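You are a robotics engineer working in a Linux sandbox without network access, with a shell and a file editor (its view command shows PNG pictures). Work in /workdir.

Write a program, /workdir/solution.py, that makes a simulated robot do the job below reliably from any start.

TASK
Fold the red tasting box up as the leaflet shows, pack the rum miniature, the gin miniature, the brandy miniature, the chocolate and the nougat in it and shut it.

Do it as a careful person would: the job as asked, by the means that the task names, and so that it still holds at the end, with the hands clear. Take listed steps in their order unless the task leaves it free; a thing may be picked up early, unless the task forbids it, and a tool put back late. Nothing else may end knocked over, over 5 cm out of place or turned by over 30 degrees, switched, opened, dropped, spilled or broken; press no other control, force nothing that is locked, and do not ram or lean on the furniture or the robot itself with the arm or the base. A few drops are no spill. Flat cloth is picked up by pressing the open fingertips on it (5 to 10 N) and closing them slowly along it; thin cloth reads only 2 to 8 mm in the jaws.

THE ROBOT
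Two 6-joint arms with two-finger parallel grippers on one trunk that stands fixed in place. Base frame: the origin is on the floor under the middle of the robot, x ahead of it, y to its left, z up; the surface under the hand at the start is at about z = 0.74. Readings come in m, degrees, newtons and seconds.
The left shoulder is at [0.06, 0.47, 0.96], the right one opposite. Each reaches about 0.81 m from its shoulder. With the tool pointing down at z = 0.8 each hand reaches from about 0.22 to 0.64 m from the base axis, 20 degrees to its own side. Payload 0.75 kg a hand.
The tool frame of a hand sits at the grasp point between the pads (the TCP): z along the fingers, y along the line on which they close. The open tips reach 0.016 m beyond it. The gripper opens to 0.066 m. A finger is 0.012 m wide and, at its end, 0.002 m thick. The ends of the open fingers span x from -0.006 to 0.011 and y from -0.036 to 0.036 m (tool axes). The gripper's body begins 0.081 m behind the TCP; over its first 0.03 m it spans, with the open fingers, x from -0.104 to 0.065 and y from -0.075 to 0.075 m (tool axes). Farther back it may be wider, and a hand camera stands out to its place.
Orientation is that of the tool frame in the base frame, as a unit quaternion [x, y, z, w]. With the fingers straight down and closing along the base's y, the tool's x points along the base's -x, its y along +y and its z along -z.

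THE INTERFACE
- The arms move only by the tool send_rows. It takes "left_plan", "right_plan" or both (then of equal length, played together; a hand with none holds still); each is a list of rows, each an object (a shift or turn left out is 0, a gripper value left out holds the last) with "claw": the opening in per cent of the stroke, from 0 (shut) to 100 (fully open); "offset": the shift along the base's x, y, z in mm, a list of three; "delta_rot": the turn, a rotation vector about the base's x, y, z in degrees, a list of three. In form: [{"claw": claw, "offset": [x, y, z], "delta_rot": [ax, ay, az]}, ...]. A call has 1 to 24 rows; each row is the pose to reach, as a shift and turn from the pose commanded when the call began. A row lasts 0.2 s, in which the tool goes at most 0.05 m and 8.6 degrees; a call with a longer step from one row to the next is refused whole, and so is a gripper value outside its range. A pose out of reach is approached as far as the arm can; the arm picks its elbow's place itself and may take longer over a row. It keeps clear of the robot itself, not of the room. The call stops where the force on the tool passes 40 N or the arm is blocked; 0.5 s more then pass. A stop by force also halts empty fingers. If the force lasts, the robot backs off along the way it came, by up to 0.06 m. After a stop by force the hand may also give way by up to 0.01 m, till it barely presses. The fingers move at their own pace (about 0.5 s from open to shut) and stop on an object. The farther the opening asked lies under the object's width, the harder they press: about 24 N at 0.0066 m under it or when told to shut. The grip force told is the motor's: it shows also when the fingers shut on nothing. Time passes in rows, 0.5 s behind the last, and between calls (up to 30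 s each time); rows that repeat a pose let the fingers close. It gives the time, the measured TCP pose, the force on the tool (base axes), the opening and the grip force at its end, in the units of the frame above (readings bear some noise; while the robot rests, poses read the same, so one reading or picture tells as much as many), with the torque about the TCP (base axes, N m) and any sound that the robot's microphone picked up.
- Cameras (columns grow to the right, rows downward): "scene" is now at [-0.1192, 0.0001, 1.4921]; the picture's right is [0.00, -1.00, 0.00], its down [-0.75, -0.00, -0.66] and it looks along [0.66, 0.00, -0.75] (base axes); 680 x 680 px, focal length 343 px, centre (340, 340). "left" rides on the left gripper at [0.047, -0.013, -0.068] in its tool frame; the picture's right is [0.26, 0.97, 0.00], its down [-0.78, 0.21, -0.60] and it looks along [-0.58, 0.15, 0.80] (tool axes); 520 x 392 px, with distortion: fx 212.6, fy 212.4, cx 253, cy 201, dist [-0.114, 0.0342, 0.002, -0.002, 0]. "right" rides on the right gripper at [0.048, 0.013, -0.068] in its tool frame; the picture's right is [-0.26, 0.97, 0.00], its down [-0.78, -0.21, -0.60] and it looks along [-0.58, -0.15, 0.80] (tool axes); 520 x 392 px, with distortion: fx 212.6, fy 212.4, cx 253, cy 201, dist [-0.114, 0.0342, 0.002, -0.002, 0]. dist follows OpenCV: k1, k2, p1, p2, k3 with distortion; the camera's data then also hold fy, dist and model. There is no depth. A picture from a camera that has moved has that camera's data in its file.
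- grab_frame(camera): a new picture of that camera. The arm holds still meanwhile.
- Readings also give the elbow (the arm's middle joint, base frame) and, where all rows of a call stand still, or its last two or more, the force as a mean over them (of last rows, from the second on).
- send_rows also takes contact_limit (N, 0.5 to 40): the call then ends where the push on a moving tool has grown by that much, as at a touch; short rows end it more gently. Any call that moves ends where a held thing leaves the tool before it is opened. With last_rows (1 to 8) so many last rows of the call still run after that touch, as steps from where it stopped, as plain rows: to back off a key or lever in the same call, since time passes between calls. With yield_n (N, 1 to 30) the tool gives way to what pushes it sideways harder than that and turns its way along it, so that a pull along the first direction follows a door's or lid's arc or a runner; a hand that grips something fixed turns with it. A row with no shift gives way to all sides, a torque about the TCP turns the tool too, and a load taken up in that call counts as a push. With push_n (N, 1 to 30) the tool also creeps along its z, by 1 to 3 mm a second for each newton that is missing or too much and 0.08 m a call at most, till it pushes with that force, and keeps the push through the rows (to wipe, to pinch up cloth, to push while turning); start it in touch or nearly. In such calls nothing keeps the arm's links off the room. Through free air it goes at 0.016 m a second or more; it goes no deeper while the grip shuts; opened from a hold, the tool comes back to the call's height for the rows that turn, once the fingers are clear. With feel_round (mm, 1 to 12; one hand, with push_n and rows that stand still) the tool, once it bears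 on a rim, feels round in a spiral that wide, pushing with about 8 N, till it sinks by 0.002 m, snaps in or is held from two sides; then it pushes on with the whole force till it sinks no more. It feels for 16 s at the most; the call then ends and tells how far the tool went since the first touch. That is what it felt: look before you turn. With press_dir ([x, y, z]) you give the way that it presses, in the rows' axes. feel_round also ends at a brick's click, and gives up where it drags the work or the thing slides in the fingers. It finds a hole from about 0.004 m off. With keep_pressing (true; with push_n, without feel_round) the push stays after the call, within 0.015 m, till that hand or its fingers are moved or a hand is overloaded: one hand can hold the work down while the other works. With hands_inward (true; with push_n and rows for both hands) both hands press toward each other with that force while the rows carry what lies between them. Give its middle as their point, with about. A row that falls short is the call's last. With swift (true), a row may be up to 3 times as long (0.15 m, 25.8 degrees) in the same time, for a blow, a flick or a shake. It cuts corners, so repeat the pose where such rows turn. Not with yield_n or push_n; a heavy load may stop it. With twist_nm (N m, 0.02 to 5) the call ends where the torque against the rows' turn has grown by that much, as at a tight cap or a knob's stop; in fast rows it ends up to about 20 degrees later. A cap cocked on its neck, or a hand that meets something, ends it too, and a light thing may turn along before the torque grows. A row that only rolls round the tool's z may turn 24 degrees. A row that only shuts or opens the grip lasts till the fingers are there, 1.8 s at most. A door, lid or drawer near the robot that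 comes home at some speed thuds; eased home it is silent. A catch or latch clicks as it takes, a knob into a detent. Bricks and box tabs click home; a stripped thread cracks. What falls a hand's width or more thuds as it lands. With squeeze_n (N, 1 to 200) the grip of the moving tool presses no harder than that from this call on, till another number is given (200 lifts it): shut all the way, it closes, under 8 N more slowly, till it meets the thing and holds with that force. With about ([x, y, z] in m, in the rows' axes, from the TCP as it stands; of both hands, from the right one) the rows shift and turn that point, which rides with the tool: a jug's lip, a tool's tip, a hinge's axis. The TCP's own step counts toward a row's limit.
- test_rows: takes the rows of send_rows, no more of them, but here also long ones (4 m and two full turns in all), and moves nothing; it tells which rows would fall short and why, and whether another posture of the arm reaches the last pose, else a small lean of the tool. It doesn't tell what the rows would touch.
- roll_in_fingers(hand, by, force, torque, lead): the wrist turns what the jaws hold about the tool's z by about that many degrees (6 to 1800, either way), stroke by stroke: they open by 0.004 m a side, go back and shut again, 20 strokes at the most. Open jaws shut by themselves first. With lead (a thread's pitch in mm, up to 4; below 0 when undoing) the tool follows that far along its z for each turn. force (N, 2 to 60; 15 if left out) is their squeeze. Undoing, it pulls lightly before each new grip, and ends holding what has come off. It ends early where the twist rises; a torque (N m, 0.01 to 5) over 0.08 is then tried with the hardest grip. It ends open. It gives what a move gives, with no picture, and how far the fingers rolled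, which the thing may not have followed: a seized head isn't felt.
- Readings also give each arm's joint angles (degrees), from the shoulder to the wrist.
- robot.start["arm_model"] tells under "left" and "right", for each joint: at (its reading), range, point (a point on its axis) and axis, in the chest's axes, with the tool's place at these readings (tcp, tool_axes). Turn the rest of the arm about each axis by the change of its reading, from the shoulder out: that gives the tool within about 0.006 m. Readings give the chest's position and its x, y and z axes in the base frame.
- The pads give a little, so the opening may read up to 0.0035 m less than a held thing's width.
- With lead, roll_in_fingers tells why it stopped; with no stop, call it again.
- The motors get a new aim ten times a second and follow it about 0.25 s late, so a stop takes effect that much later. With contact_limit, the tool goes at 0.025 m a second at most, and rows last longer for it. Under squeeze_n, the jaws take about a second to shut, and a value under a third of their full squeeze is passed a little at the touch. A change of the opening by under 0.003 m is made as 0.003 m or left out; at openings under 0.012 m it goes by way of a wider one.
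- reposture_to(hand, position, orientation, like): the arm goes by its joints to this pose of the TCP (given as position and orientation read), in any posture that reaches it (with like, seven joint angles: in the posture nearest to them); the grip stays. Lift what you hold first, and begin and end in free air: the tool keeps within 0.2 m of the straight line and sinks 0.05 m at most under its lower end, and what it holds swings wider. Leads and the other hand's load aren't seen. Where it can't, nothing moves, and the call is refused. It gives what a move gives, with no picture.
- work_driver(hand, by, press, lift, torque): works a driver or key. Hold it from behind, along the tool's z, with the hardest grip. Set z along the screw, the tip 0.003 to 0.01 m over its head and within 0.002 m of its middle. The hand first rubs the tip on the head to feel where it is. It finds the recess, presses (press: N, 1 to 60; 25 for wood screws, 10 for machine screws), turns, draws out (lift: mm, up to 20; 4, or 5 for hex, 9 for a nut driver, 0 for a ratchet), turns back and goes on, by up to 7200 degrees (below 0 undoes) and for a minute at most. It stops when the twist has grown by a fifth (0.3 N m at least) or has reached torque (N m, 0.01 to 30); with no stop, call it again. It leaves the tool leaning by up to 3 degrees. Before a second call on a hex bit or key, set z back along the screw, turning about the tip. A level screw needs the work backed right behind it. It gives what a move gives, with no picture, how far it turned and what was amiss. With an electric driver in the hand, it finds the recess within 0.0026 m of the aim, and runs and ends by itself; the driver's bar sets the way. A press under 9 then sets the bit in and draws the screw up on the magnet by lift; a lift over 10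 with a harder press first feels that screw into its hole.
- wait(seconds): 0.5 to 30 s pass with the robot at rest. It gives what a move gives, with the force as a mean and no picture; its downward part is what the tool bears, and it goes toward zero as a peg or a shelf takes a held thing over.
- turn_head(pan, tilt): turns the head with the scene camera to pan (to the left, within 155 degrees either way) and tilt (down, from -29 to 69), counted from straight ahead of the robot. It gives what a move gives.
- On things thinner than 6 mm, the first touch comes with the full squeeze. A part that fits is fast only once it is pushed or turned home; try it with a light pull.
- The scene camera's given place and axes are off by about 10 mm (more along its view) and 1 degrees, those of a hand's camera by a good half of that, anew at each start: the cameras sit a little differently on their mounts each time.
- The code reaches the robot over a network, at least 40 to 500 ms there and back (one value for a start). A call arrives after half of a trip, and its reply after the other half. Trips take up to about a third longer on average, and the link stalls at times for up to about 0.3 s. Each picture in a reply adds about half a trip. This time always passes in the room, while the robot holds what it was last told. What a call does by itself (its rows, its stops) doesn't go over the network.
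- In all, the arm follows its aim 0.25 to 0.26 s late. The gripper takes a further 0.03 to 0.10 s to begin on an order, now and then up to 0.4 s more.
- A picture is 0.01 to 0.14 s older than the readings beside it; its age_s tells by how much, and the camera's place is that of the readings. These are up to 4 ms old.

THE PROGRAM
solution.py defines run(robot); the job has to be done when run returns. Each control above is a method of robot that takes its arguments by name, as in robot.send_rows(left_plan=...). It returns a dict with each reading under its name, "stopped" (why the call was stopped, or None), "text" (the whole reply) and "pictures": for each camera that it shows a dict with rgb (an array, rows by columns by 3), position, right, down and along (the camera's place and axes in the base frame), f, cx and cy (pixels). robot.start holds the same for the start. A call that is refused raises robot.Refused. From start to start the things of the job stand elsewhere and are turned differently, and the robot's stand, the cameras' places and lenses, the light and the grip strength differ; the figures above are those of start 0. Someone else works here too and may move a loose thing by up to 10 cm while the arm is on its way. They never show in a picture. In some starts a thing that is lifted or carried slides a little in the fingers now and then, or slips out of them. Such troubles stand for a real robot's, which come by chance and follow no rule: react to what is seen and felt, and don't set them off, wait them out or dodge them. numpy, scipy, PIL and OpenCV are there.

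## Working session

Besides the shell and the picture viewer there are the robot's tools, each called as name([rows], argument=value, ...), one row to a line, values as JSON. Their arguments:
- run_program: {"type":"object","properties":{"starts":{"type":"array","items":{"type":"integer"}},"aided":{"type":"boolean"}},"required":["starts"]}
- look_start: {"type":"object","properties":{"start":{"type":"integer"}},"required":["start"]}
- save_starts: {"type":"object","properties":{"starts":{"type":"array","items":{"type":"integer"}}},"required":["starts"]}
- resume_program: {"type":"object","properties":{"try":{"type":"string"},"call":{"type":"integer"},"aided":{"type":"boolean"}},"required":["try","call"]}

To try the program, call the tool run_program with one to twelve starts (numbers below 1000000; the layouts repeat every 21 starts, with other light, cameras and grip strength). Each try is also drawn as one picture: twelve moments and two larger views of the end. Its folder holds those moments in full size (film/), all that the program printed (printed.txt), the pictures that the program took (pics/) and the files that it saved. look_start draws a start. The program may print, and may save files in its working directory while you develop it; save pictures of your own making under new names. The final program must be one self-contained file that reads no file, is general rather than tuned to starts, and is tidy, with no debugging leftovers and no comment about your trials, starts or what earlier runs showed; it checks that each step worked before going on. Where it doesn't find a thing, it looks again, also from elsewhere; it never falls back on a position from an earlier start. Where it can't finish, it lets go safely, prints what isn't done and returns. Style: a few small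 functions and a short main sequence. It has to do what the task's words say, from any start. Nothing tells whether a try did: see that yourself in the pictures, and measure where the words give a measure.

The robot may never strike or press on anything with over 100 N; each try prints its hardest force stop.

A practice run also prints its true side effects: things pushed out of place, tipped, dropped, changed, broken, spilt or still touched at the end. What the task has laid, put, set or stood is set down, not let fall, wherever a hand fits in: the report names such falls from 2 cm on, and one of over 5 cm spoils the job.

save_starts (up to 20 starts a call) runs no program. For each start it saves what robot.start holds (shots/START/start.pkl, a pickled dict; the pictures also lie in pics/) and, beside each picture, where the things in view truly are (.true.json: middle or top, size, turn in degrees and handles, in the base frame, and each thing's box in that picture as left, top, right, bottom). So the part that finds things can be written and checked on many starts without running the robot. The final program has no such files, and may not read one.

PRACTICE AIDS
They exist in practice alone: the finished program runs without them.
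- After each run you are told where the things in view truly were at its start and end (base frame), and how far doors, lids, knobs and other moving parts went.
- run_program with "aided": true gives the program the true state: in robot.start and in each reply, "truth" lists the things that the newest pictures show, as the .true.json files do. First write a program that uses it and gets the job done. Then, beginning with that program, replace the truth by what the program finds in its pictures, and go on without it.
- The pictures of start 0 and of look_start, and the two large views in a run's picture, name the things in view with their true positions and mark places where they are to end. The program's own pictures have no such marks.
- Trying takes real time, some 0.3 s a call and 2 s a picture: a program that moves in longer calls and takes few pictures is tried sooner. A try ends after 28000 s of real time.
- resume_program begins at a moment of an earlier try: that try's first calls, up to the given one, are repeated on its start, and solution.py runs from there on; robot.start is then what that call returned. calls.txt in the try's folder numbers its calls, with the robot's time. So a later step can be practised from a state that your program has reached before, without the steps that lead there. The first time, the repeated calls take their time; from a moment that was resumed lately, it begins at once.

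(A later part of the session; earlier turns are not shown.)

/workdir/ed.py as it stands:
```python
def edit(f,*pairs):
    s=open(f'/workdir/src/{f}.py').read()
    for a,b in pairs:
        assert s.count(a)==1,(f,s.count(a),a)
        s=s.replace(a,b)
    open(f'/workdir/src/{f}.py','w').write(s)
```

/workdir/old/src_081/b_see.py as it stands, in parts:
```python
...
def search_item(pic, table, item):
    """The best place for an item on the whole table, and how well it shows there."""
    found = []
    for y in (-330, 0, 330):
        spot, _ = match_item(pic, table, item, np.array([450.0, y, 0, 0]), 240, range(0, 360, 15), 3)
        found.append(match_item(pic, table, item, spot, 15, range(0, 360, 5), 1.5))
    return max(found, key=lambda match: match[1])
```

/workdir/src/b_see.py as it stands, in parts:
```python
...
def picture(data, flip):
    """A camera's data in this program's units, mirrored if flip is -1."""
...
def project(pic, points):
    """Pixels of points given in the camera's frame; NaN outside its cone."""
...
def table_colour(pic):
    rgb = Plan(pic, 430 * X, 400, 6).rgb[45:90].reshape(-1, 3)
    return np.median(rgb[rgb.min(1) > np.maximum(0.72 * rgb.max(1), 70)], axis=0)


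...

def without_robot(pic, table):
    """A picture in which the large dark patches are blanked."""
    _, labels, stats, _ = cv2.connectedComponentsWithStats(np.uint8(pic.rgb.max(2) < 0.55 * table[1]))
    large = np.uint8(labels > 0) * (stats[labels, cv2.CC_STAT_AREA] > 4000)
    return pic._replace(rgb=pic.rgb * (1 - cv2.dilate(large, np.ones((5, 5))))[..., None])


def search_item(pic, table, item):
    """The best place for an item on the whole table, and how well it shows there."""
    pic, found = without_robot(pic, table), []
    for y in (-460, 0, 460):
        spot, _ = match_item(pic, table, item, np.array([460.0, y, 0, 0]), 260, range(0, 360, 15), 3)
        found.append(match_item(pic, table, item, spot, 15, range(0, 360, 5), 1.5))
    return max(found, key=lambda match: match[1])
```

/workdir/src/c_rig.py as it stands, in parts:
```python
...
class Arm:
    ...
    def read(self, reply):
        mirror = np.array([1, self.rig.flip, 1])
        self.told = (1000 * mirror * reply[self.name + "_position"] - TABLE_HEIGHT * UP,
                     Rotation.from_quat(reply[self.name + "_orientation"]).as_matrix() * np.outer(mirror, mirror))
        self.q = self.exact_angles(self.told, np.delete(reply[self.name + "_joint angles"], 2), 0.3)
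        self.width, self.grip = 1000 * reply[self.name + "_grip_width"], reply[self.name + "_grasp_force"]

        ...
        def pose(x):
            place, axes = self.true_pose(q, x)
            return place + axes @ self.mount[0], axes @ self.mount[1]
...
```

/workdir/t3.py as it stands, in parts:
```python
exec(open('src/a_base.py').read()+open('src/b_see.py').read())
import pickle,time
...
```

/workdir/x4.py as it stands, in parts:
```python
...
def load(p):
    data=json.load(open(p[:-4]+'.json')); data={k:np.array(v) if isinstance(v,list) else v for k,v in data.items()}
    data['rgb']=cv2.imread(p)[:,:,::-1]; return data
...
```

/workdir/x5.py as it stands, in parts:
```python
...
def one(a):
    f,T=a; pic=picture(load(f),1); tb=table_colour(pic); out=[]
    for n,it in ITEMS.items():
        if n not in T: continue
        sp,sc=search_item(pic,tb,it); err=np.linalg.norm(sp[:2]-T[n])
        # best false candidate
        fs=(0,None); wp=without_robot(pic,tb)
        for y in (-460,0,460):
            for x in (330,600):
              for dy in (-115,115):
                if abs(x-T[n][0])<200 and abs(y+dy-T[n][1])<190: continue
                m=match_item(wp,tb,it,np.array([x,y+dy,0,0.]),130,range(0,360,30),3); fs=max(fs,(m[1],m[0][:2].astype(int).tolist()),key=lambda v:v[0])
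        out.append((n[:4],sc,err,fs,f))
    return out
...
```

```bash
cd /workdir && cat src/e_pack.py src/dev.py
```

```text
# ------------------------------------------------------------------------------------------------ packing
# A spot is (x, y, yaw, z) of an item's underside. A route gives the spots that it may end at, whether they are in the
# box's frame, the way in as (y, z) offsets from the spot, the grip's place along the item, and how far the jaws may roll.
Route = namedtuple("Route", "goals on_box way grip rolls", defaults=(0, (0,)))


def bottle_route(x):
    """Cap to the back: the foot touches the front wall and backs off, which leaves the flap its gap."""
    return Route([(x, -14.5, 90, BOARD)], True, ((4.5, 57), (4.5, 5), (-9.5, 3), (-2.5, 3)))


def sweet_route(side):
    """Behind the caps and down along the back ear, with the fingers beside that ear's end."""
    return Route([(47.5 * side, 53.5, 90 - 90 * side, BOARD)], True, ((-8.5, 57), (-8.5, 24), (2.5, 22), (1.5, 4)), -24)


INTO_BOX = {"rum miniature": bottle_route(54), "gin miniature": bottle_route(-54), "brandy miniature": bottle_route(0),
            "chocolate": sweet_route(1), "nougat": sweet_route(-1)}
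TO_OTHER_HAND = Route([(0, -14, 90, BOARD + 20)], True, ((0, 37),))


def axis_points(spot):
    return spot[:2] + np.outer([-30, 0, 30], [cosd(spot[2]), sind(spot[2])])


def survey(rig, names):
    """Looks for items with the scene camera, and for those it doesn't show with the hands' cameras."""
    clear_view(rig, height=230)
    missing = list(names)
    for arm, x in ((None, 0), (None, 0), (rig.left, 330), (rig.right, 330), (rig.left, 450), (rig.right, 450)):
        if arm:
            arm.travel(Aim(np.array([x, 280 * arm.side, 280]), frame(leaning(-X, 30), x=-X), OPEN, on_box=False), 230)
        pic, _ = rig.look(arm)
        for name in missing[:]:
            spot, score = search_item(pic, arm.table if arm else table_colour(pic), ITEMS[name])
            if score > 0.33:
                rig.spots[name] = spot
                missing.remove(name)
        clear_view(rig, height=230)
        if not missing:
            return
    raise Failed(f"the {missing[0]} isn't to be seen")


def sight(rig, arm, name, spot):
    """Where a hand's camera shows an item that should be near a spot; in the box it may lie on another."""
    pic, _ = rig.look(arm)

    def match(spot):
        for slack, yaws, cell in ((32, np.arange(-32, 33, 4), 2), (5, np.arange(-4, 5), 1)):
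            spot, score = match_item(pic, arm.table, ITEMS[name], spot, slack, yaws, cell, (arm.here()[:2], arm.width))
        return spot, score

    in_box = rig.angle("back") > 20 and near(spot, rig.box, 125, 360)
    spot, score = max((match(np.r_[spot[:3], z]) for z in ((BOARD, BOARD + 20) if in_box else (0,))), key=lambda m: m[1])
    if score < 0.7:
        raise Failed(f"the {name} isn't where it was")
    return spot


def holding(grasp, spot, offset=(0, 0), on_box=False):
    """The aim of a hand that has an item at a spot, or off it by (y, z)."""
    return placed(grasp, lying(*np.add(spot, [0, offset[0], 0, offset[1]])))._replace(on_box=on_box)


def goal_in_room(rig, route, goal):
    origin, axes = lying(*rig.box[:3] * route.on_box)
    return np.r_[(origin + axes @ [*goal[:2], 0])[:2], goal[2] + rig.box[2] * route.on_box, goal[3]]


def plan_carry(arm, item, spot, route):
    """The grasp (in the item's frame), the item's spot and the goal that leave the arm room enough with the least lean."""
    def option(source, goal, flip, pitch, roll):
        grasp = tip_aim(np.array([item.middle + route.grip, 0, 6 + 22 * abs(sind(roll))]),
                        turn(roll * X) @ frame(leaning(X, pitch), x=flip * X), item.width + 22)
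        room = min(arm.room(holding(grasp, source), holding(grasp, source, (0, 55))),
                   arm.room(*[holding(grasp, goal, offset, route.on_box) for offset in route.way]))
        return min(room, 15) + 0.01 * room - 0.3 * abs(pitch) - 0.5 * abs(roll), grasp, source, goal

    return max((option(spot + [0, 0, yaw, 0], goal, flip, pitch, roll) for yaw in item.symmetry for goal in route.goals
                for flip in (1, -1) for pitch in (0, -12, 12, -24, 24) for roll in route.rolls), key=lambda o: o[0])[1:]


def check_held(arm, name):
    if abs(arm.width - ITEMS[name].width + 1) > 6:
        raise Failed(f"the {name} isn't in the fingers")


def lift(arm, name, grasp, spot):
    arm.settle(holding(grasp, spot, (0, 24)), 2)
    arm.settle(holding(grasp, spot))
    arm.work(*opened(arm.aim, 0, 6), squeeze_n=ITEMS[name].squeeze)
    check_held(arm, name)
    arm.go(shifted(arm.aim, 20 * UP), step=12)
    check_held(arm, name)


def take(rig, arm, name, route, height):
    """Lifts an item after a look from just above it; gives the grasp and the goal that go together."""
    for _ in range(3):
        grasp, planned, goal = plan_carry(arm, ITEMS[name], rig.spots[name], route)
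        arm.travel(holding(grasp, planned, (0, 55)), height)
        rig.spots[name] = sight(rig, arm, name, planned)
        if near(rig.spots[name], planned, 12, 12):
            break
    lift(arm, name, grasp, rig.spots[name])
    return grasp._replace(opening=0), goal


def put(rig, arm, name, route, grasp, goal):
    """Brings a held item in along its route, lets go and looks where it lies."""
    check_held(arm, name)
    if route.on_box:
        rig.follow(arm, 40)
    for offset in route.way:
        arm.settle(holding(grasp, goal, offset, route.on_box))
        check_held(arm, name)
    arm.work(holding(grasp, goal, (route.way[-1][0], -1.5), route.on_box), step=4)
    arm.work(*opened(arm.aim, ITEMS[name].width + 7))
    arm.work(shifted(arm.aim, 55 * UP), step=10, squeeze_n=200)
    arm.work(*opened(arm.aim, 60, 2))
    if route.on_box:
        rig.follow(slack=40)
    rig.spots[name] = sight(rig, arm, name, goal_in_room(rig, route, goal))


def carry(rig, arm, name, route):
    """Takes an item along a route, as low as the box allows, and anew where it ends amiss; false if that went wrong."""
    clearance = 28 if not route.on_box else 64 if arm is rig.right else 192 * sind(rig.angle("back")) + 48
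    clear_view(rig, arm, 230)
    with suppress(Failed):
        grasp, goal = take(rig, arm, name, route, max(110, clearance + 50))
        arm.travel(holding(grasp, goal, route.way[0], route.on_box), grasp.place[2] + clearance, step=20)
        for mm in (4.5, 5.5, 8, 8):
            put(rig, arm, name, route, grasp, goal)
            if near(rig.spots[name], goal_in_room(rig, route, goal), mm, 10) and rig.spots[name][3] == goal[3]:
                return True
            lift(arm, name, grasp._replace(opening=ITEMS[name].width + 8), rig.spots[name])
            arm.go(shifted(arm.aim, (route.way[0][1] - 20) * UP), step=12)
    set_down(arm)
    survey(rig, [name])
    return False


def set_down(arm):
    """Lowers what a hand still holds till it bears on something, and lets go."""
    if arm.grip > 3 and arm.width > 20 and arm.aim.opening < 10:
        with suppress(Halted):
            arm.work(shifted(arm.here(), (18 - arm.here().place[2]) * UP), step=5, contact_limit=5)
    arm.let_go()


def out_of_the_way(spot):
    return abs(spot[1]) > 412 and 305 < spot[0] < 585


def parking_spots(rig, name):
    """A free place beside the work, on the item's side, either way round."""
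    spot = rig.spots[name]
    others = np.vstack([axis_points(s) for other, s in rig.spots.items() if other != name])
    board = np.vstack([RIMS[k][0] @ axes.T + origin for k, (origin, axes) in panel_poses(rig.box).items()])[:, :2]

    def merit(place):
        gaps = [np.linalg.norm(axis_points(place)[:, None] - points, axis=2).min() for points in (others, board)]
        return min(gaps[0] - 72, gaps[1] - 45, 0) - 0.02 * place[0] - 0.1 * abs(place[1])

    place = max((np.array([x, y * np.sign(spot[1]), 90, 0]) for x in range(325, 576, 10) for y in (425, 445)), key=merit)
    return [place, place + [0, 0, 180, 0]]


def clear_table(rig):
    """Puts the items that lie where the box is to be folded to the sides of the table."""
    survey(rig, ITEMS)
    for _ in range(12):
        loose = [name for name, spot in rig.spots.items() if not out_of_the_way(spot)]
        if not loose:
            clear_view(rig)
            return rig.follow()
        name = max(loose, key=lambda name: abs(rig.spots[name][1]))
        arm = rig.left if rig.spots[name][1] > 0 else rig.right
        carry(rig, arm, name, Route(parking_spots(rig, name), False, ((0, 20),), 0, (0, -14, 14)))
    raise Failed("the items can't be moved out of the way")


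def pack_item(rig, name):
    """Only the hand on the lid's side reaches the sweets' places; the other passes them on by way of the middle bottle."""
    sweet = ITEMS[name].solids is CARTON
    for _ in range(5):
        arm = rig.left if rig.spots[name][1] > (-50 if sweet else 50) else rig.right
        if sweet and arm is rig.right:
            carry(rig, arm, name, TO_OTHER_HAND)
        elif carry(rig, arm, name, INTO_BOX[name]):
            return
    raise Failed(f"the {name} won't go into the box")


def pack(rig):
    survey(rig, ITEMS)
    for name in INTO_BOX:
        pack_item(rig, name)
    clear_view(rig, height=230)
    rig.follow()


# ------------------------------------------------------------------------------------------------ shutting
def on_lid(back, lid, lean, r, opening=OPEN, roll=30, off=1.5, push=3, inward=0):
    """One fingertip on the lid's outside; the other hangs beside the lid's near edge, over the wing there."""
    point, _, outward = lid_point(back, lid, r, off, -52)
    across, ahead = X * cosd(roll) + outward * sind(roll), leaning(-Y, lean)
    return tip_aim(point, frame(ahead - X * (ahead @ across) / across[0], y=across), opening, 1, inward * X - push * outward)


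def on_far_wing(lid, x, push=0.0):
    return tip_aim(lid_point(90, lid, 105, -27, x)[0], frame(leaning(Y, 50), x=Y), force=-push * X)


def on_corner(lid, flap, r=20, gap=0.0, down=0.0, inward=0.0, tilt=None, opening=None):
    """One fingertip on the lid and the other on the flap, r from the crease between them."""
    edge, along, outward = lid_point(90, lid, 144.3, 0, 30)
    hang, ahead = along * cosd(flap) - outward * sind(flap), outward * cosd(flap) + along * sind(flap)
    top, low = edge - 22 * along + (1.5 + gap) * outward, edge + r * hang + (1.5 + gap) * ahead
    across = unit(top - low) if tilt is None else Y * cosd(tilt) + UP * sind(tilt)
    return tip_aim(top, frame(np.cross(across, X), x=-X), opening or np.linalg.norm(top - low), 1, inward * Y - down * outward)


def behind_back(gap=0.0, push=0.0):
    return tip_aim(np.array([30, 83 + gap, 36]), frame(leaning(-Y, 25), x=-Y), 50, force=-push * Y)


def swing_lid_over(rig):
    """The right hand holds the box by the middle bottle while the left pushes the lid up and over."""
    back = rig.angle("back")
    hold_down(rig.right, (0, -25, BOARD + 20), frame(leaning(Y, 40), x=Y), 0, 10)
    lean = min(72, 110 - back)
    behind = on_lid(back, 0, lean, 150, roll=0, off=45, push=0)
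    rig.left.travel(shifted(behind, [0, 30, 70]), 230)
    rig.left.go(behind)
    rig.left.settle(on_lid(back, 0, lean, 92, roll=0, off=12, push=0), 2)
    rig.left.work(*[on_lid(*pose, roll=0) for pose in ((back + 6, 0, lean, 94), (max(60, back + 9), 3, 64, 100), (75, 6, 52, 107),
                                                       (88, 10, 38, 113), (90, 22, 22, 116))], on_lid(90, 24, 10, 115), step=12)
    here = rig.right.here()
    rig.right.work(shifted(here, 4 * UP), shifted(here, [0, -40, 50]), shifted(here, [0, -120, 60]))


def lid_under(rig, arm):
    """The lid's angle, from the place of the fingertip that bears on it."""
    here, (origin, axes) = arm.here(), lying(*rig.box[:3])
    _, y, z = (here.place + here.axes @ (TIP + Y * arm.width / 2) - origin) @ axes
    return np.degrees(np.arctan2(76.5 - y, z - 50))


def tuck_wings(rig):
    """Both wings are pressed inward together while the lid sinks till they are between the walls; true if it did."""
    left, right = rig.left, rig.right
    left.work(on_lid(90, 32, 10, 112), step=12)
    rig.expect({"back": 90, "lid": 33, "near wing": 88}, 3)
    rig.follow(slack=40)
    beside = on_far_wing(32, 122)
    right.travel(shifted(beside, -80 * beside.axes[:, 2]))
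    right.settle(beside, 2)
    for lid, rows in ((32, 4), (40, 1), (48, 1), (56, 1)):
        rig.move({left: [on_lid(90, lid, 10, 112, 48, inward=2)] * rows, right: [on_far_wing(lid, 99, 2.5)]}, step=6)
    beside = on_far_wing(56, 122)
    rig.move({left: [on_lid(90, 56, 10, 112)] * 3, right: [beside, shifted(beside, -80 * beside.axes[:, 2])]})
    rig.expect({"back": 90, "lid": 56, "near wing": 90, "far wing": 87}, 3)
    rig.follow(slack=40)
    return lid_under(rig, left) > 49


def hand_lid_over(rig):
    """The right hand takes the lid by its corner, and the left goes behind the back wall."""
    left, right = rig.left, rig.right
    ready = on_corner(56, 81, gap=6)
    right.travel(shifted(ready, -60 * ready.axes[:, 2]))
    right.settle(ready, 2)
    right.work(on_corner(58, 78, down=2), step=4)
    left.work(shifted(left.here(), [0, 30, 40]))
    left.travel(shifted(behind_back(30), 80 * UP))
    left.go(behind_back(20))
    rig.follow(slack=40)
    left.settle(behind_back(4), 2)
    left.work(behind_back())


def tuck_flap(rig):
    """Bends the flap in behind the front wall and presses the lid down; true if it went home."""
    left, right = rig.left, rig.right
    right.work(on_corner(64, 81, down=2), step=6)
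    rig.move({right: [on_corner(66, 117, down=2, inward=4)] * 4, left: [behind_back(push=4)]}, step=4)
    right.work(*[on_corner(lid, flap, 18, down=3, inward=4) for lid, flap in ((71, 117), (76, 113), (79, 106))], step=4)
    rig.move({right: [on_corner(80, 95, down=4, tilt=15, opening=35), on_corner(80, 95, down=4, tilt=0, opening=45)],
              left: [behind_back()]}, step=4)
    right.work(*[on_corner(lid, 90, down=f, tilt=0, opening=45) for lid, f in ((85, 5), (90, 6), (90, 11))], step=4)
    rig.wait(3)
    if lid_under(rig, right) > 87:
        return True
    right.work(on_corner(62, 81, tilt=0, opening=45), on_corner(60, 70, gap=2), step=6)
    return False


def shut(rig):
    swing_lid_over(rig)
    if not any(tuck_wings(rig) for _ in range(3)):
        raise Failed("the wings won't go in")
    hand_lid_over(rig)
    if not any(tuck_flap(rig) for _ in range(3)):
        raise Failed("the flap won't go in")
    rig.left.work(behind_back(30), shifted(behind_back(120), 100 * UP))
    rig.right.let_go(45)
    clear_view(rig, height=150)
    rig.expect({"lid": 90}, 25)
    rig.expect({"flap": 88}, 3)
    rig.follow()
    if rig.angle("lid") < 84:
        raise Failed("the lid won't stay shut")


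# ------------------------------------------------------------------------------------------------ the job
STEPS = (("look the blank over", calibrate), ("make room", clear_table), ("fold the sides up", fold_sides),
         ("fold the ears in", fold_ears), ("roll the front wall over", fold_front),
         ("crease the wings and the flap", crease_wings_and_flap), ("raise the back wall", raise_back),
         ("pack the box", pack), ("shut the box", shut))


def run(robot):
    rig, todo = None, list(STEPS)
    try:
        rig = Rig(robot)
        while todo:
            todo[0][1](rig)
            todo.pop(0)
        print("The box is folded, packed and shut.")
    except (Failed, robot.Refused) as trouble:
        print(f"Stopped: {trouble}. Not done: {', '.join(job for job, _ in todo)}.")
        for arm in rig.arms if rig else ():
            with suppress(Failed, robot.Refused):
                set_down(arm)
                arm.step_aside(230)


# ================= DEV ONLY
import pickle, sys, glob, os, time, traceback
np.set_printoptions(precision=1, suppress=True, linewidth=220)
TN = {"left side":"near side","right side":"far side","left front ear":"near front ear","right front ear":"far front ear","left back ear":"near back ear","right back ear":"far back ear","front wall":"front","wall top":"rim","inner wall":"inner","back wall":"back","lid":"lid","lid flap":"flap","left lid wing":"near wing","right lid wing":"far wing"}
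SHORT = {n: "".join(w[0] for w in n.split()) if " " in n else n[:2] for n in BOX_STATE[3:]}
class D: T = [0, 0]; n = 0; truth = {}; fresh = set(); log = []; shots = 0; f = None; resume = None; stop_after = None; rig = None; t0 = time.time()
def note(*a):
    if D.f is None: D.f = open("trace.txt", "w")
    print(*a, file=D.f, flush=True)
def absorb(rig, reply):
    if "truth" not in reply: return
    D.fresh = set()
    for t in reply["truth"]:
        n = t["name"].replace("red tasting ", "").replace("box ", ""); n = TN.get(n, n)
        if rig.flip < 0 and n in SHORT: n = n.replace("near", "N").replace("far", "near").replace("N", "far")
        D.truth[n] = t; D.fresh.add(n)
def true_spot(rig, n):
    t = D.truth.get(n)
    if not t: return np.full(4, np.nan)
    yaw = t["yaw"] + (90 if "mini" in n else 0)
    if rig.flip < 0: yaw = 180 - yaw if n == "box" else -yaw
    return np.array([t["centre"][0]*1000, t["centre"][1]*1000*rig.flip, wrapped(yaw), t["centre"][2]*1000 - 740])
def true_angles():
    return " ".join(f"{SHORT[n]}{t['now']:.0f}" for n in SHORT if n in D.fresh for t in [D.truth[n]] if abs(t["now"]) > 0.5)
def callers():
    f, out = sys._getframe(2), []
    while f:
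        n = f.f_code.co_name
        if n not in ("move", "_call", "<genexpr>", "<listcomp>", "run", "_run", "look", "_look", "_follow", "<module>", "<lambda>", "_sight", "go_on") and f.f_globals is globals(): out.append(n)
        f = f.f_back
    return "<".join(out[:3])
_call0 = Rig.call
def _call(self, control, **k):
    t = time.time(); reply = _call0(self, control, **k); D.T[control == 'grab_frame'] += time.time() - t; D.n += 1; absorb(self, reply)
    if control == "grab_frame": return reply
    o, R = lying(*self.box[:3]); s = ""
    for arm in self.arms:
        if arm.name + "_plan" in k or (control == "wait" and np.any(arm.aim.load)):
            h = arm.here(); F = np.array(reply[arm.name + "_wrist_force"]) * [1, self.flip, 1]
            s += f" {'LR'[arm is self.right]}{np.round((h.place + h.axes @ TIP - o) @ R).astype(int)} e{np.round((h.place - arm.aim.place) @ R).astype(int)} F{np.round(F @ R).astype(int)} w{arm.width:.1f} g{arm.grip:.0f}"
    odd = [l[:130] for l in reply["text"].split("\n") if "out of reach" in l or "heard" in l or "stopped in" in l]
    b = true_spot(self, "box")
    note(D.n, callers(), re.sub(r"\[ +", "[", re.sub(" +", " ", s)), "|", true_angles(), f"| {b[0]:.0f} {b[1]:.0f} {b[2]:.0f}", D.truth.get("box", {}).get("tilt") or "", *(["!!"] + odd if odd else []))
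    D.log.append((D.n, callers(), {k_: v for k_, v in reply.items() if k_ != "pictures"}, self.x.copy(), {a.name: (tuple(a.aim), a.sent) for a in self.arms}))
    return reply
Rig.call = _call
_fit0 = Rig.fit
def _fit(self, pic, eye, reaches, arm=None):
    _fit0(self, pic, eye, reaches, arm)
    e = eye(self.x); pts, tan = box_edges(self.box, e); u = project(pic, pts); al = project(pic, pts + 0.1*tan) - u
    nrm = al[:, ::-1] * [-1, 1] / np.linalg.norm(al, axis=1)[:, None]; vis = visible_edges(pic, self.box, e, u, nrm)
    off = np.where(vis, find_edges(redness(pic.rgb, 7 if arm else 3), u, nrm, 4, 18), np.nan); ok = np.abs(off) < 1
    im = np.ascontiguousarray(np.uint8(pic.rgb[:, :, ::-1]))
    if not arm:
        c = np.clip(np.nanmean(u, 0).astype(int), 135, 540); im = cv2.resize(im[c[1]-98:c[1]+98, c[0]-130:c[0]+130], None, fx=2, fy=2, interpolation=cv2.INTER_CUBIC); u = (u - c + [130.5, 98.5])*2 - 0.5
    for a, o, v in zip(u, ok, vis):
        if v and np.isfinite(a[0]) and abs(a).max() < 2000: cv2.circle(im, tuple((a*16).astype(int).tolist()), 10, (0,255,0) if o else (255,128,0), -1, cv2.LINE_AA, 4)
    cv2.imwrite(f"{D.n:04d}_{'LR'[arm is self.right] if arm else 's'}.jpg", im if not arm else im[::-1, ::-1])
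    b = true_spot(self, "box")
    errs = " ".join(f"{SHORT[n]}{self.angle(n):.0f}" + (f"/{D.truth[n]['now']:.0f}" if n in D.fresh else "") for n in SHORT if abs(self.angle(n)) > 1 or n in D.fresh and abs(D.truth[n]["now"]) > 1)
    note(D.n, "FIT", "LR"[arm is self.right] if arm else "s", f"{ok.sum()}/{np.isfinite(off).sum()}", "box", self.box[:3], "err", self.box[:3] - b[:3], errs, self.x[arm.part] if arm else self.x[-6:])
Rig.fit = _fit
_sight0 = sight
def sight(rig, arm, name, spot):
    try: s = _sight0(rig, arm, name, spot)
    except Failed: note(D.n, "SIGHT none", name, spot, "true", true_spot(rig, name)); raise
    note(D.n, "SIGHT", name, s, "moved", s[:3] - spot[:3], "err", (s - true_spot(rig, name))[:3], f"score {D.score:.2f} tilt", D.truth.get(name, {}).get("tilt"))
    return s
_mi = match_item
def match_item(*a):
    r = _mi(*a); D.score = r[1]; return r
_survey0 = survey
def survey(rig, names):
    _survey0(rig, names)
    note(D.n, "SURVEY", *[f"{n[:4]} {rig.spots[n][:3]} err {(rig.spots[n] - true_spot(rig, n))[:2]}" for n in names])
_Fi = Failed.__init__
def _fi(self, *a):
    _Fi(self, *a)
    if "too short" not in str(a) or "room" not in callers(): note(D.n, "FAILED", callers(), *a)
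Failed.__init__ = _fi
def checkpoint(rig, k):
    arms = [{n: tuple(v) if n == "aim" else v for n, v in a.__dict__.items() if n != "rig"} for a in rig.arms]
    pickle.dump(({n: v for n, v in rig.__dict__.items() if n not in ("robot", "arms", "left", "right")}, arms, D.n, D.truth), open(f"ck{k}.pkl", "wb"))
def restore(robot, path):
    d, arms, D.n, D.truth = pickle.load(open(path, "rb")); rig = Rig.__new__(Rig); rig.__dict__.update(d); rig.robot = robot; rig.arms = []
    for a in arms:
        arm = Arm.__new__(Arm); arm.__dict__.update(a); arm.rig = rig; arm.aim = Aim(*arm.aim); rig.arms.append(arm)
    rig.left, rig.right = rig.arms[::rig.flip]
    return rig
def _run(robot):
    k0, marks = 0, []
    if D.resume:
        here = np.array(robot.start["left_position"] + robot.start["right_position"]); k0 = D.resume[1]
        def gap(p):
            d, arms = pickle.load(open(p, "rb"))[:2]
            return np.abs(np.concatenate([(a["told"][0]*[1, d["flip"], 1] + [0, 0, 740])/1000 for a in arms]) - here).sum()
        rig = restore(robot, min([p for r in D.resume[0] for p in glob.glob(f"/workdir/runs/{r:03d}_*/ck{k0}.pkl")], key=gap))
    else: rig = Rig(robot)
    absorb(rig, robot.start)
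    try:
        for k, (job, step) in list(enumerate(STEPS))[k0:]:
            checkpoint(rig, k); note("=====", k, job, "call", D.n, "flip", rig.flip); marks.append(f"{k}@{D.n}")
            if D.stop_after is not None and k > D.stop_after: break
            step(rig)
        else: print("DONE")
    except (Failed, robot.Refused) as e: print("FAILED", job, D.n, str(e)[:110]); note("ENDED", e)
    except Exception: print(traceback.format_exc()[-600:])
    print(*marks, true_angles(), f"real {time.time() - D.t0:.0f}s (moves {D.T[0]:.0f} pics {D.T[1]:.0f})")
    pickle.dump(D.log, open("log.pkl", "wb"))
run = _run
```

```bash
cd /workdir && cat x4.py | head -30; cat x6.py; nproc; python3 sm.py 082 | cut -c1-220 | head -80
```

```text
exec(open('resight.py').read().replace("if __name__=='__main__':","if 0:"))
def load(p):
    data=json.load(open(p[:-4]+'.json')); data={k:np.array(v) if isinstance(v,list) else v for k,v in data.items()}
    data['rgb']=cv2.imread(p)[:,:,::-1]; return data
if __name__=='__main__':
  run='runs/082_start16'; rig=restore(None,run+'/ck1.pkl')
  pic=picture(load(run+'/pics/048_scene.png'),rig.flip); pic=pic._replace(pose=nudged(pic.pose,rig.x[-6:]))
  print(rig.table,table_colour(pic))
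  for y in(-330,0,330):
    spot,s=match_item(pic,rig.table,ITEMS['nougat'],np.array([450.,y,0,0]),240,range(0,360,15),3); print(spot,s,match_item(pic,rig.table,ITEMS['nougat'],spot,15,range(0,360,5),1.5))
  pl=Plan(pic,np.array([338,195,15.]),10,2); c=np.median(pl.rgb.reshape(-1,3),0); r,g,b=np.log((c+1)/rig.table); print(c,r-g,b-g,g, colour_shares(c[None,None],rig.table,list(COLOURS)))
  for f in sorted(glob.glob('shots/*/pics/000_scene.png'),key=lambda f:int(f.split('/')[1])):
    pic=picture(load(f),1); T=json.load(open(f[:-4]+'.true.json')); T=T if isinstance(T,list) else [v for v in T.values() if isinstance(v,list)][0]
    t=[t for t in T if t['name']=='nougat']
    if not t: continue
    tb=table_colour(pic); sp,sc=match_item(pic,tb,ITEMS['nougat'],np.r_[np.array(t[0]['centre'][:2])*1000,0,0],30,range(0,180,5),1.5)
    pl=Plan(pic,np.r_[sp[:2],19],10,2); c=np.median(pl.rgb.reshape(-1,3),0); r,g,b=np.log((c+1)/tb); print(f.split('/')[1],tb,c,'%.2f %.2f %.2f score %.2f'%(r-g,b-g,g,sc))
exec(open('x4.py').read().replace("if __name__=='__main__':\n  run","if 0:\n  run"))
ims=[]
for r in ('080_start13','082_start31','080_start9','082_start12'):
    pic=picture(load(f'runs/{r}/pics/047_scene.png'),1); wp=without_robot(pic,table_colour(pic))
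    im=np.uint8(pic.rgb[...,::-1]).copy(); m=~wp.rgb.any(2); im[m]=im[m]*0.6+[90,0,0]; ims.append(im[200:480])
cv2.imwrite('v/a.png',np.vstack([np.hstack(ims[:2]),np.hstack(ims[2:])]))
2
## 082_start12 DONE 0@0 1@35 2@105 3@211 4@273 5@367 6@518 7@543 8@717 ri90 in89 ba90 nbe90 fbe90 real 1410s (moves 1263 pics 74)
[0] [1] t u t u t u t u [2] b p p O b p p p O [3] b e [4] p p O rf ro L <352 click, click> [5] p p p O p p O b p p b O [6] b [7] t u t u t u t u t u [8] sw tw tf
## 082_start14 FAILED make room 49 the gin miniature isn't to be seen 0@0 1@35  real 124s (moves 54 pics 18)
[0] [1] !49:survey:the gin miniature isn't to be seen
## 082_start15 DONE 0@0 1@35 2@89 3@217 4@284 5@387 6@552 7@578 8@728 fr89 ri92 in87 ba89 nbe90 fbe90 real 1449s (moves 1295 pics 76)
[0] [1] t u t u t u [2] b p p O b p p p b O [3] b e [4] p p O rf ro L <369 click, click> [5] p p p b O p p O b p p O [6] b [7] t u t u t u t u t u [8] sw tw tf
## 082_start16 FAILED make room 49 the nougat isn't to be seen 0@0 1@35  real 111s (moves 50 pics 16)
[0] [1] !49:survey:the nougat isn't to be seen
## 082_start21 DONE 0@0 1@35 2@119 3@277 4@342 5@443 6@579 7@605 8@796 fr89 ri92 in87 ba90 nbe90 fbe90 real 1649s (moves 1473 pics 98)
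[0] [1] t u t u t !79:check_held:the gin miniature isn't in the fingers u t u [2] b b p p O b O b p p p b O [3] b e [4] p p O rf ro L <424 click, click> [5] p p O p p O b p p O [6] b [7] t u t u t u t u t u t u t u [8] s
## 082_start26 DONE 0@0 1@35 2@105 3@226 4@288 5@420 6@572 7@597 8@798 ri89 in90 ba90 nbe90 fbe90 real 1674s (moves 1493 pics 105)
[0] [1] t u t u t u t u [2] b p p O b p p p b O [3] b e [4] p p b p p O rf ro L <402 click, click> [5] p p b p O p p O b p p O [6] b [7] t u t u t u t u t u [8] sw tw tf
## 082_start29 DONE 0@0 1@35 2@106 3@216 4@285 5@382 6@526 7@554 8@748 fr89 ri92 in88 ba90 nbe90 fbe90 real 1595s (moves 1416 pics 102)
[0] [1] t u t u t u t u [2] b p p O b p p p O [3] b e [4] p p O rf ro L <368 click, click> [5] p p O p p O b p p b O [6] b [7] t u t u t u t u t u [8] sw tw tf
## 082_start31 DONE 0@0 1@35 2@112 3@243 4@306 5@401 6@590 7@615 8@791 fr89 ri92 in88 ba90 nbe90 fbe90 real 1610s (moves 1433 pics 95)
[0] [1] t u t u t !72:sight:the gin miniature isn't where it was nosight72 u t u [2] b b p p O b b p p p O [3] b e [4] p p O rf ro L <386 click, click> [5] p p p p p b O p p O b p p O [6] b [7] t u t u t u t u t u [8] sw
## 082_start32 FAILED fold the ears in 276 the far front ear won't fold 0@0 1@35 2@98 3@236 nbe-1 fs82 ffe82 fbe-1 real 524s (moves 441 pics 35)
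[0] [1] t u t u t u [2] b p p b O b p p p b O [3] b e !276:fold_ears:the far front ear won't fold
## 082_start7 FAILED fold the sides up 108 stopped in row 3 (left hand): the arm was blocked (hand on the other arm); the commanded pose is now the measu 0@0 1@35 2@102  real 190s (moves 129 pics 18)
[0] [1] t !38:sight:the gin miniature isn't where it was nosight38 u t u t u [2] b !108:bring:(left hand): the arm was blocked (hand on the ot
```

```bash
cd /workdir && python3 - <<'E'
from ed import edit
s=open('src/b_see.py').read()
i=s.index('def without_robot'); j=s.index('def search_item')
s=s[:i]+s[j:]
s=s.replace("    pic, found = without_robot(pic, table), []\n","    found = []\n")
open('src/b_see.py','w').write(s)
E
./mk; sed -i 's/wp=without_robot(pic,tb)/wp=pic/' x5.py; sed -i 's/\[-3:\],.weakest/[-6:],"weakest/; s/"weakest.,/"weakest",/' x5.py; tail -2 x5.py; time OMP_NUM_THREADS=1 python3 x5.py
python3 - <<'E'
import json,glob,numpy as np
P=[]
for f in sorted(glob.glob('/workdir/shots/*/pics/000_scene.true.json'),key=lambda f:int(f.split('/')[3])):
    T=json.load(open(f)); T=T if isinstance(T,list) else [v for v in T.values() if isinstance(v,list)][0]
    print(f.split('/')[3],[(t['name'][:4],int(t['centre'][0]*1000),int(t['centre'][1]*1000)) for t in T if 'centre' in t and (not t['name'].startswith('box ')) and 'wing' not in t['name']])
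E
```

```text
for k in('rum ','gin ','bran','choc','noug'):
    v=[o for o in R if o[0]==k]; print(k,'scores',sorted(round(float(o[1]),2) for o in v)[:6],'max err %.0f'%max(o[2] for o in v),'false',sorted((round(float(o[3][0]),2),o[3][1],o[4].split('/')[1][9:]) for o in v)[-6:],"weakest",min(v,key=lambda o:o[1])[4])
rum  scores [0.4, 0.48, 0.49, 0.51, 0.51, 0.51] max err 41 false [(0.31, [546, -605], '12'), (0.32, [237, -623], '31'), (0.34, [561, -656], '15'), (0.37, [615, -677], '1'), (0.38, [510, -701], '26'), (0.39, [591, -695], '2')] weakest runs/080_start13/pics/047_scene.png
gin  scores [0.56, 0.59, 0.6, 0.6, 0.61, 0.62] max err 47 false [(0.17, [591, -375], '26'), (0.18, [507, -363], '5'), (0.18, [681, -255], '32'), (0.19, [393, -497], '13'), (0.2, [303, -279], '29'), (0.33, [582, -449], '7')] weakest runs/080_start13/pics/047_scene.png
bran scores [0.46, 0.51, 0.52, 0.53, 0.55, 0.61] max err 46 false [(0.16, [540, -339], '13'), (0.17, [459, -336], '26'), (0.17, [609, -476], '16'), (0.19, [399, -474], '1'), (0.2, [336, -252], '15'), (0.2, [570, -282], '29')] weakest runs/080_start5/pics/047_scene.png
choc scores [0.6, 0.74, 0.76, 0.76, 0.77, 0.77] max err 47 false [(0.49, [414, -650], '29'), (0.51, [582, -584], '31'), (0.52, [408, -605], '15'), (0.53, [582, -698], '0'), (0.55, [528, -599], '21'), (0.61, [417, -548], '12')] weakest runs/080_start9/pics/047_scene.png
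noug scores [0.44, 0.46, 0.48, 0.51, 0.53, 0.54] max err 55 false [(0.2, [588, 581], '9'), (0.27, [633, -704], '31'), (0.29, [636, -686], '12'), (0.31, [603, -659], '0'), (0.31, [615, -701], '21'), (0.36, [603, -704], '15')] weakest runs/082_start16/pics/047_scene.png
0 [('red ', 395, 125), ('rum ', 529, -433), ('gin ', 375, -299), ('bran', 282, -233), ('choc', 371, 387), ('noug', 645, 408), ('red ', 262, -20), ('red ', 201, -87), ('red ', 420, -34), ('red ', 235, 136), ('red ', 327, 50), ('red ', 302, 210), ('red ', 488, 40)]
1 [('red ', 404, -103), ('rum ', 382, -471), ('gin ', 382, -318), ('bran', 574, -323), ('choc', 561, 359), ('noug', 446, 422), ('red ', 422, 93), ('red ', 288, 9), ('red ', 413, -2), ('red ', 430, 183), ('red ', 278, -91), ('red ', 269, -193), ('red ', 394, -203)]
2 [('red ', 405, -64), ('rum ', 299, -328), ('gin ', 529, -354), ('bran', 421, -328), ('choc', 315, 365), ('noug', 490, 219), ('red ', 346, 17), ('red ', 290, 95), ('red ', 448, 90), ('red ', 245, -57), ('red ', 236, 168), ('red ', 507, 10), ('red ', 304, -138)]
3 [('red ', 428, -13), ('rum ', 328, -300), ('gin ', 655, -208), ('bran', 304, -435), ('choc', 370, 347), ('noug', 421, 486), ('red ', 360, -161), ('red ', 496, -153), ('red ', 484, -129), ('red ', 472, -104), ('red ', 342, 163), ('red ', 315, -69), ('red ', 383, 77), ('red ', 271, 21)]
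4 [('red ', 442, -86), ('rum ', 293, -326), ('gin ', 560, -417), ('bran', 441, -436), ('choc', 313, 145), ('noug', 491, 360), ('red ', 415, -238), ('red ', 420, -212), ('red ', 424, -185), ('red ', 301, -165), ('red ', 336, 35), ('red ', 318, -64), ('red ', 548, -208), ('red ', 460, 14)]
5 [('red ', 446, -106), ('rum ', 483, -345), ('gin ', 356, -429), ('bran', 618, -385), ('choc', 573, 247), ('noug', 370, 284), ('red ', 339, -227), ('red ', 415, 88), ('red ', 471, -259), ('red ', 467, -233), ('red ', 400, 178), ('red ', 306, -27), ('red ', 462, -206), ('red ', 430, -7)]
6 [('red ', 426, 88), ('rum ', 426, -340), ('gin ', 563, -296), ('bran', 327, -238), ('choc', 341, 385), ('noug', 463, 353), ('red ', 459, -197), ('red ', 448, -106), ('red ', 411, 216), ('red ', 313, -25), ('red ', 414, 189), ('red ', 408, 243), ('red ', 289, 176), ('red ', 437, -12)]
7 [('red ', 452, -78), ('rum ', 375, -397), ('gin ', 593, -382), ('bran', 502, -480), ('choc', 421, 341), ('noug', 542, 300), ('red ', 403, -233), ('red ', 347, -147), ('red ', 344, 86), ('red ', 292, -64), ('red ', 396, 6), ('red ', 294, 162), ('red ', 507, -162), ('red ', 522, -185)]
8 [('red ', 461, -58), ('rum ', 403, -472), ('gin ', 594, -274), ('bran', 320, -268), ('choc', 566, 335), ('noug', 460, 410), ('red ', 348, -175), ('red ', 324, 26), ('red ', 479, -212), ('red ', 476, -185), ('red ', 449, 42), ('red ', 437, 137), ('red ', 473, -158), ('red ', 336, -73)]
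9 [('red ', 330, -185), ('rum ', 291, -429), ('gin ', 514, -401), ('bran', 279, -581), ('choc', 246, 242), ('noug', 466, 258), ('red ', 301, -88), ('red ', 274, 3), ('red ', 181, -125), ('red ', 422, -53), ('red ', 248, 91), ('red ', 210, -221), ('red ', 451, -149)]
10 [('red ', 330, -12), ('rum ', 278, -242), ('gin ', 437, -333), ('bran', 246, -389), ('choc', 367, 340), ('noug', 496, 434), ('red ', 396, -153), ('red ', 384, -128), ('red ', 373, -104), ('red ', 287, 79), ('red ', 260, -158), ('red ', 247, 165), ('red ', 487, -52), ('red ', 174, 25), ('red ', 401, 132)]
11 [('red ', 367, -79), ('rum ', 306, -328), ('gin ', 379, -480), ('bran', 652, -219), ('choc', 321, 316), ('noug', 526, 458), ('red ', 332, 114), ('red ', 316, 203), ('red ', 349, 20), ('red ', 473, 42), ('red ', 395, -232), ('red ', 226, -3), ('red ', 390, -205)]
12 [('red ', 370, 4), ('rum ', 236, -177), ('gin ', 453, -271), ('bran', 309, -329), ('choc', 486, 378), ('noug', 544, 483), ('red ', 272, 131), ('red ', 394, 102), ('red ', 334, -146), ('red ', 340, -120), ('red ', 347, -94), ('red ', 416, 195), ('red ', 248, 34), ('red ', 224, -66)]
13 [('red ', 316, -79), ('rum ', 243, -390), ('gin ', 549, -314), ('bran', 399, -473), ('choc', 368, 368), ('noug', 507, 199), ('red ', 320, 22), ('red ', 446, 16), ('red ', 324, 118), ('red ', 310, -233), ('red ', 442, -84), ('red ', 437, -186), ('red ', 311, -207), ('red ', 312, -179)]
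14 [('red ', 390, -223), ('rum ', 336, -451), ('gin ', 401, -609), ('bran', 472, -503), ('choc', 351, 280), ('noug', 485, 234), ('red ', 257, -132), ('red ', 376, -27), ('red ', 382, -122), ('red ', 369, 64), ('red ', 272, -334), ('red ', 401, -377), ('red ', 399, -350), ('red ', 264, -232)]
15 [('red ', 449, 41), ('rum ', 347, -237), ('gin ', 349, -382), ('bran', 579, -391), ('choc', 357, 440), ('noug', 579, 437), ('red ', 365, 178), ('red ', 331, 84), ('red ', 483, 136), ('red ', 516, 226), ('red ', 296, -13), ('red ', 396, -105), ('red ', 405, -79), ('red ', 415, -54)]
16 [('red ', 455, -156), ('rum ', 277, -412), ('gin ', 589, -465), ('bran', 348, -518), ('choc', 341, 352), ('noug', 338, 195), ('red ', 361, -25), ('red ', 413, -305), ('red ', 306, -220), ('red ', 420, -279), ('red ', 427, -253), ('red ', 334, -122), ('red ', 482, -59), ('red ', 508, 33)]
17 [('red ', 387, 15), ('rum ', 467, -399), ('gin ', 477, -279), ('bran', 305, -400), ('choc', 425, 433), ('noug', 510, 347), ('red ', 362, 113), ('red ', 338, 205), ('red ', 240, 81), ('red ', 483, 143), ('red ', 265, -16), ('red ', 425, -135), ('red ', 419, -109)]
18 [('red ', 470, -46), ('rum ', 347, -450), ('gin ', 566, -428), ('bran', 432, -408), ('choc', 582, 268), ('noug', 414, 263), ('red ', 528, -328), ('red ', 509, -238), ('red ', 327, 29), ('red ', 439, 106), ('red ', 445, 80), ('red ', 450, 53), ('red ', 367, -169), ('red ', 490, -145)]
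19 [('red ', 399, -24), ('rum ', 287, -279), ('gin ', 404, -297), ('bran', 397, -482), ('choc', 364, 359), ('noug', 636, 298), ('red ', 386, -178), ('red ', 389, -152), ('red ', 391, -124), ('red ', 265, -116), ('red ', 516, -136), ('red ', 281, 86), ('red ', 406, 77), ('red ', 414, 172)]
20 [('red ', 426, -53), ('rum ', 404, -294), ('gin ', 518, -300), ('bran', 407, -413), ('choc', 494, 326), ('noug', 517, 468), ('red ', 321, 68), ('red ', 283, -131), ('red ', 302, -31), ('red ', 444, 46), ('red ', 407, -153), ('red ', 402, -179), ('red ', 397, -206), ('red ', 461, 140)]
real	1m24.661s
user	2m44.280s
sys	0m2.449s
```

```bash
cd /workdir && cat > x6.py <<'E'
exec(open('x4.py').read().replace("if __name__=='__main__':\n  run","if 0:\n  run"))
ims=[]
for r,pts in (('082_start12',[(417,-548),(546,-605)]),('082_start21',[(528,-599),(615,-701)]),('082_start15',[(408,-605),(603,-704)]),('080_start2',[(591,-695)])):
    pic=picture(load(f'runs/{r}/pics/047_scene.png'),1)
    im=np.uint8(pic.rgb[...,::-1]).copy()
    for p in pts:
        u=project(pic,(np.array([[*p,15.]])-pic.pose[0])@pic.pose[1])[0]; cv2.circle(im,tuple(u.astype(int).tolist()),14,(0,255,0),1)
    ims.append(im[180:500])
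cv2.imwrite('v/a.png',np.vstack([np.hstack(ims[:2]),np.hstack(ims[2:])]))
E
python3 x6.py
```

```text
(no output)
```

View /workdir/v/a.png

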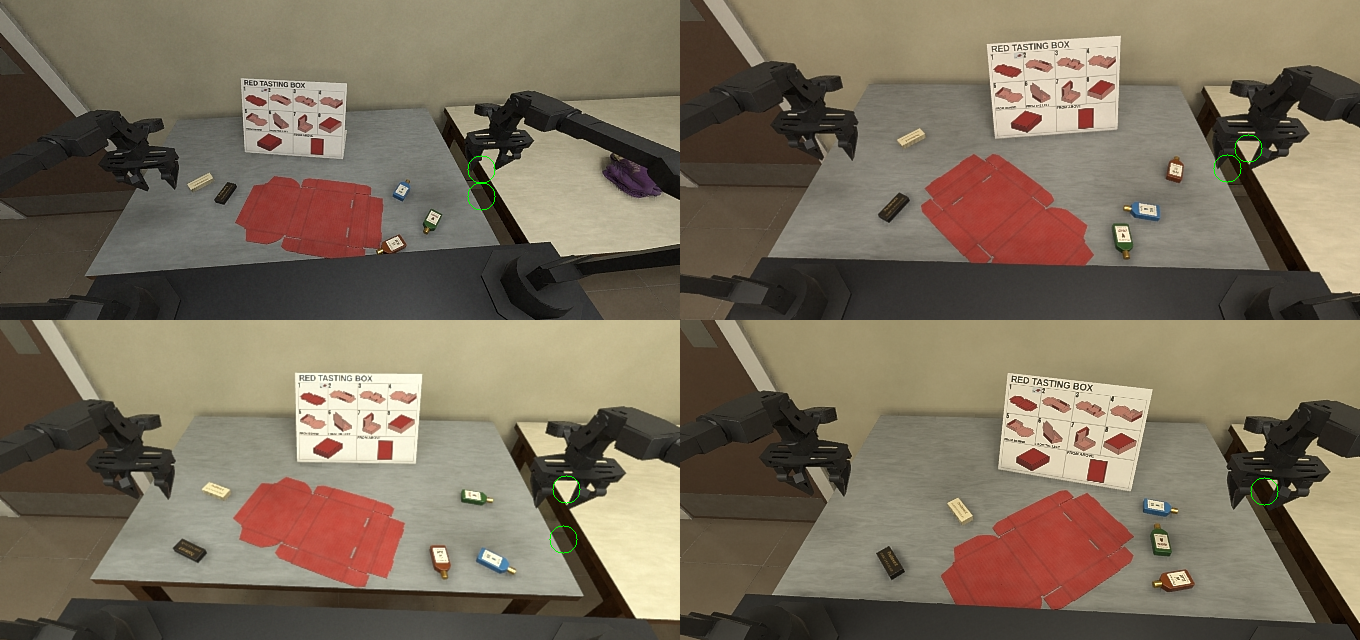

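```bash
cd /workdir && python3 - <<'E'
from ed import edit
edit('src/b_see.py',('''def search_item(pic, table, item):
    """The best place for an item on the whole table, and how well it shows there."""
    found = []
''','''def table_only(pic, table):
    """A picture in which all that lies beyond the table's edges is blanked."""
    r, g, b = np.moveaxis(np.log((cv2.blur(pic.rgb, (3, 3)) + 1) / table), 2, 0)
    top = np.uint8((np.hypot(r - g, b - g) < 0.08) & (np.abs(g) < 0.4) | (r - g > 0.6))
    patches, _ = cv2.findContours(cv2.morphologyEx(top, cv2.MORPH_OPEN, np.ones((5, 5))), cv2.RETR_EXTERNAL, cv2.CHAIN_APPROX_NONE)
    mask = np.zeros_like(top)
    for patch in sorted(patches, key=cv2.contourArea)[-1:]:
        cv2.fillConvexPoly(mask, cv2.convexHull(patch), 1)
    return pic._replace(rgb=pic.rgb * mask[..., None])


def search_item(pic, table, item):
    """The best place for an item on the whole table, and how well it shows there."""
    pic, found = table_only(pic, table), []
'''))
E
./mk; sed -i 's/wp=pic/wp=table_only(pic,tb)/' x5.py
cat > x6.py <<'E'
exec(open('x4.py').read().replace("if __name__=='__main__':\n  run","if 0:\n  run"))
ims=[]
for f in sorted(glob.glob('runs/08[02]*/pics/047_scene.png')):
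    pic=picture(load(f),1); wp=table_only(pic,table_colour(pic))
    im=np.uint8(pic.rgb[...,::-1]).copy(); m=~wp.rgb.any(2); im[m]=im[m]*0.5+[110,0,0]; ims.append(cv2.resize(im[180:500],None,fx=.55,fy=.55,interpolation=cv2.INTER_AREA))
cv2.imwrite('v/a.png',np.vstack([np.hstack(ims[i:i+4]) for i in range(0,16,4)]))
E
python3 x6.py; OMP_NUM_THREADS=1 python3 x5.py
```

```text
Traceback (most recent call last):
  File "<stdin>", line 2, in <module>
  File "/workdir/ed.py", line 2, in edit
    s=open(f'/workdir/src/{f}.py').read()
      ~~~~^^^^^^^^^^^^^^^^^^^^^^^^
FileNotFoundError: [Errno 2] No such file or directory: '/workdir/src/src/b_see.py.py'
Traceback (most recent call last):
  File "/workdir/x6.py", line 4, in <module>
    pic=picture(load(f),1); wp=table_only(pic,table_colour(pic))
                               ^^^^^^^^^^
NameError: name 'table_only' is not defined
multiprocessing.pool.RemoteTraceback: 
"""
Traceback (most recent call last):
  File "/workdir/x5.py", line 10, in one
    fs=(0,None); wp=table_only(pic,tb)
                    ^^^^^^^^^^
NameError: name 'table_only' is not defined
"""

The above exception was the direct cause of the following exception:

Traceback (most recent call last):
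  File "/workdir/x5.py", line 26, in <module>
    R=[o for r in Pool(2).map(one,jobs) for o in r]
                  ~~~~~~~~~~~^^^^^^^^^^
NameError: name 'table_only' is not defined
```

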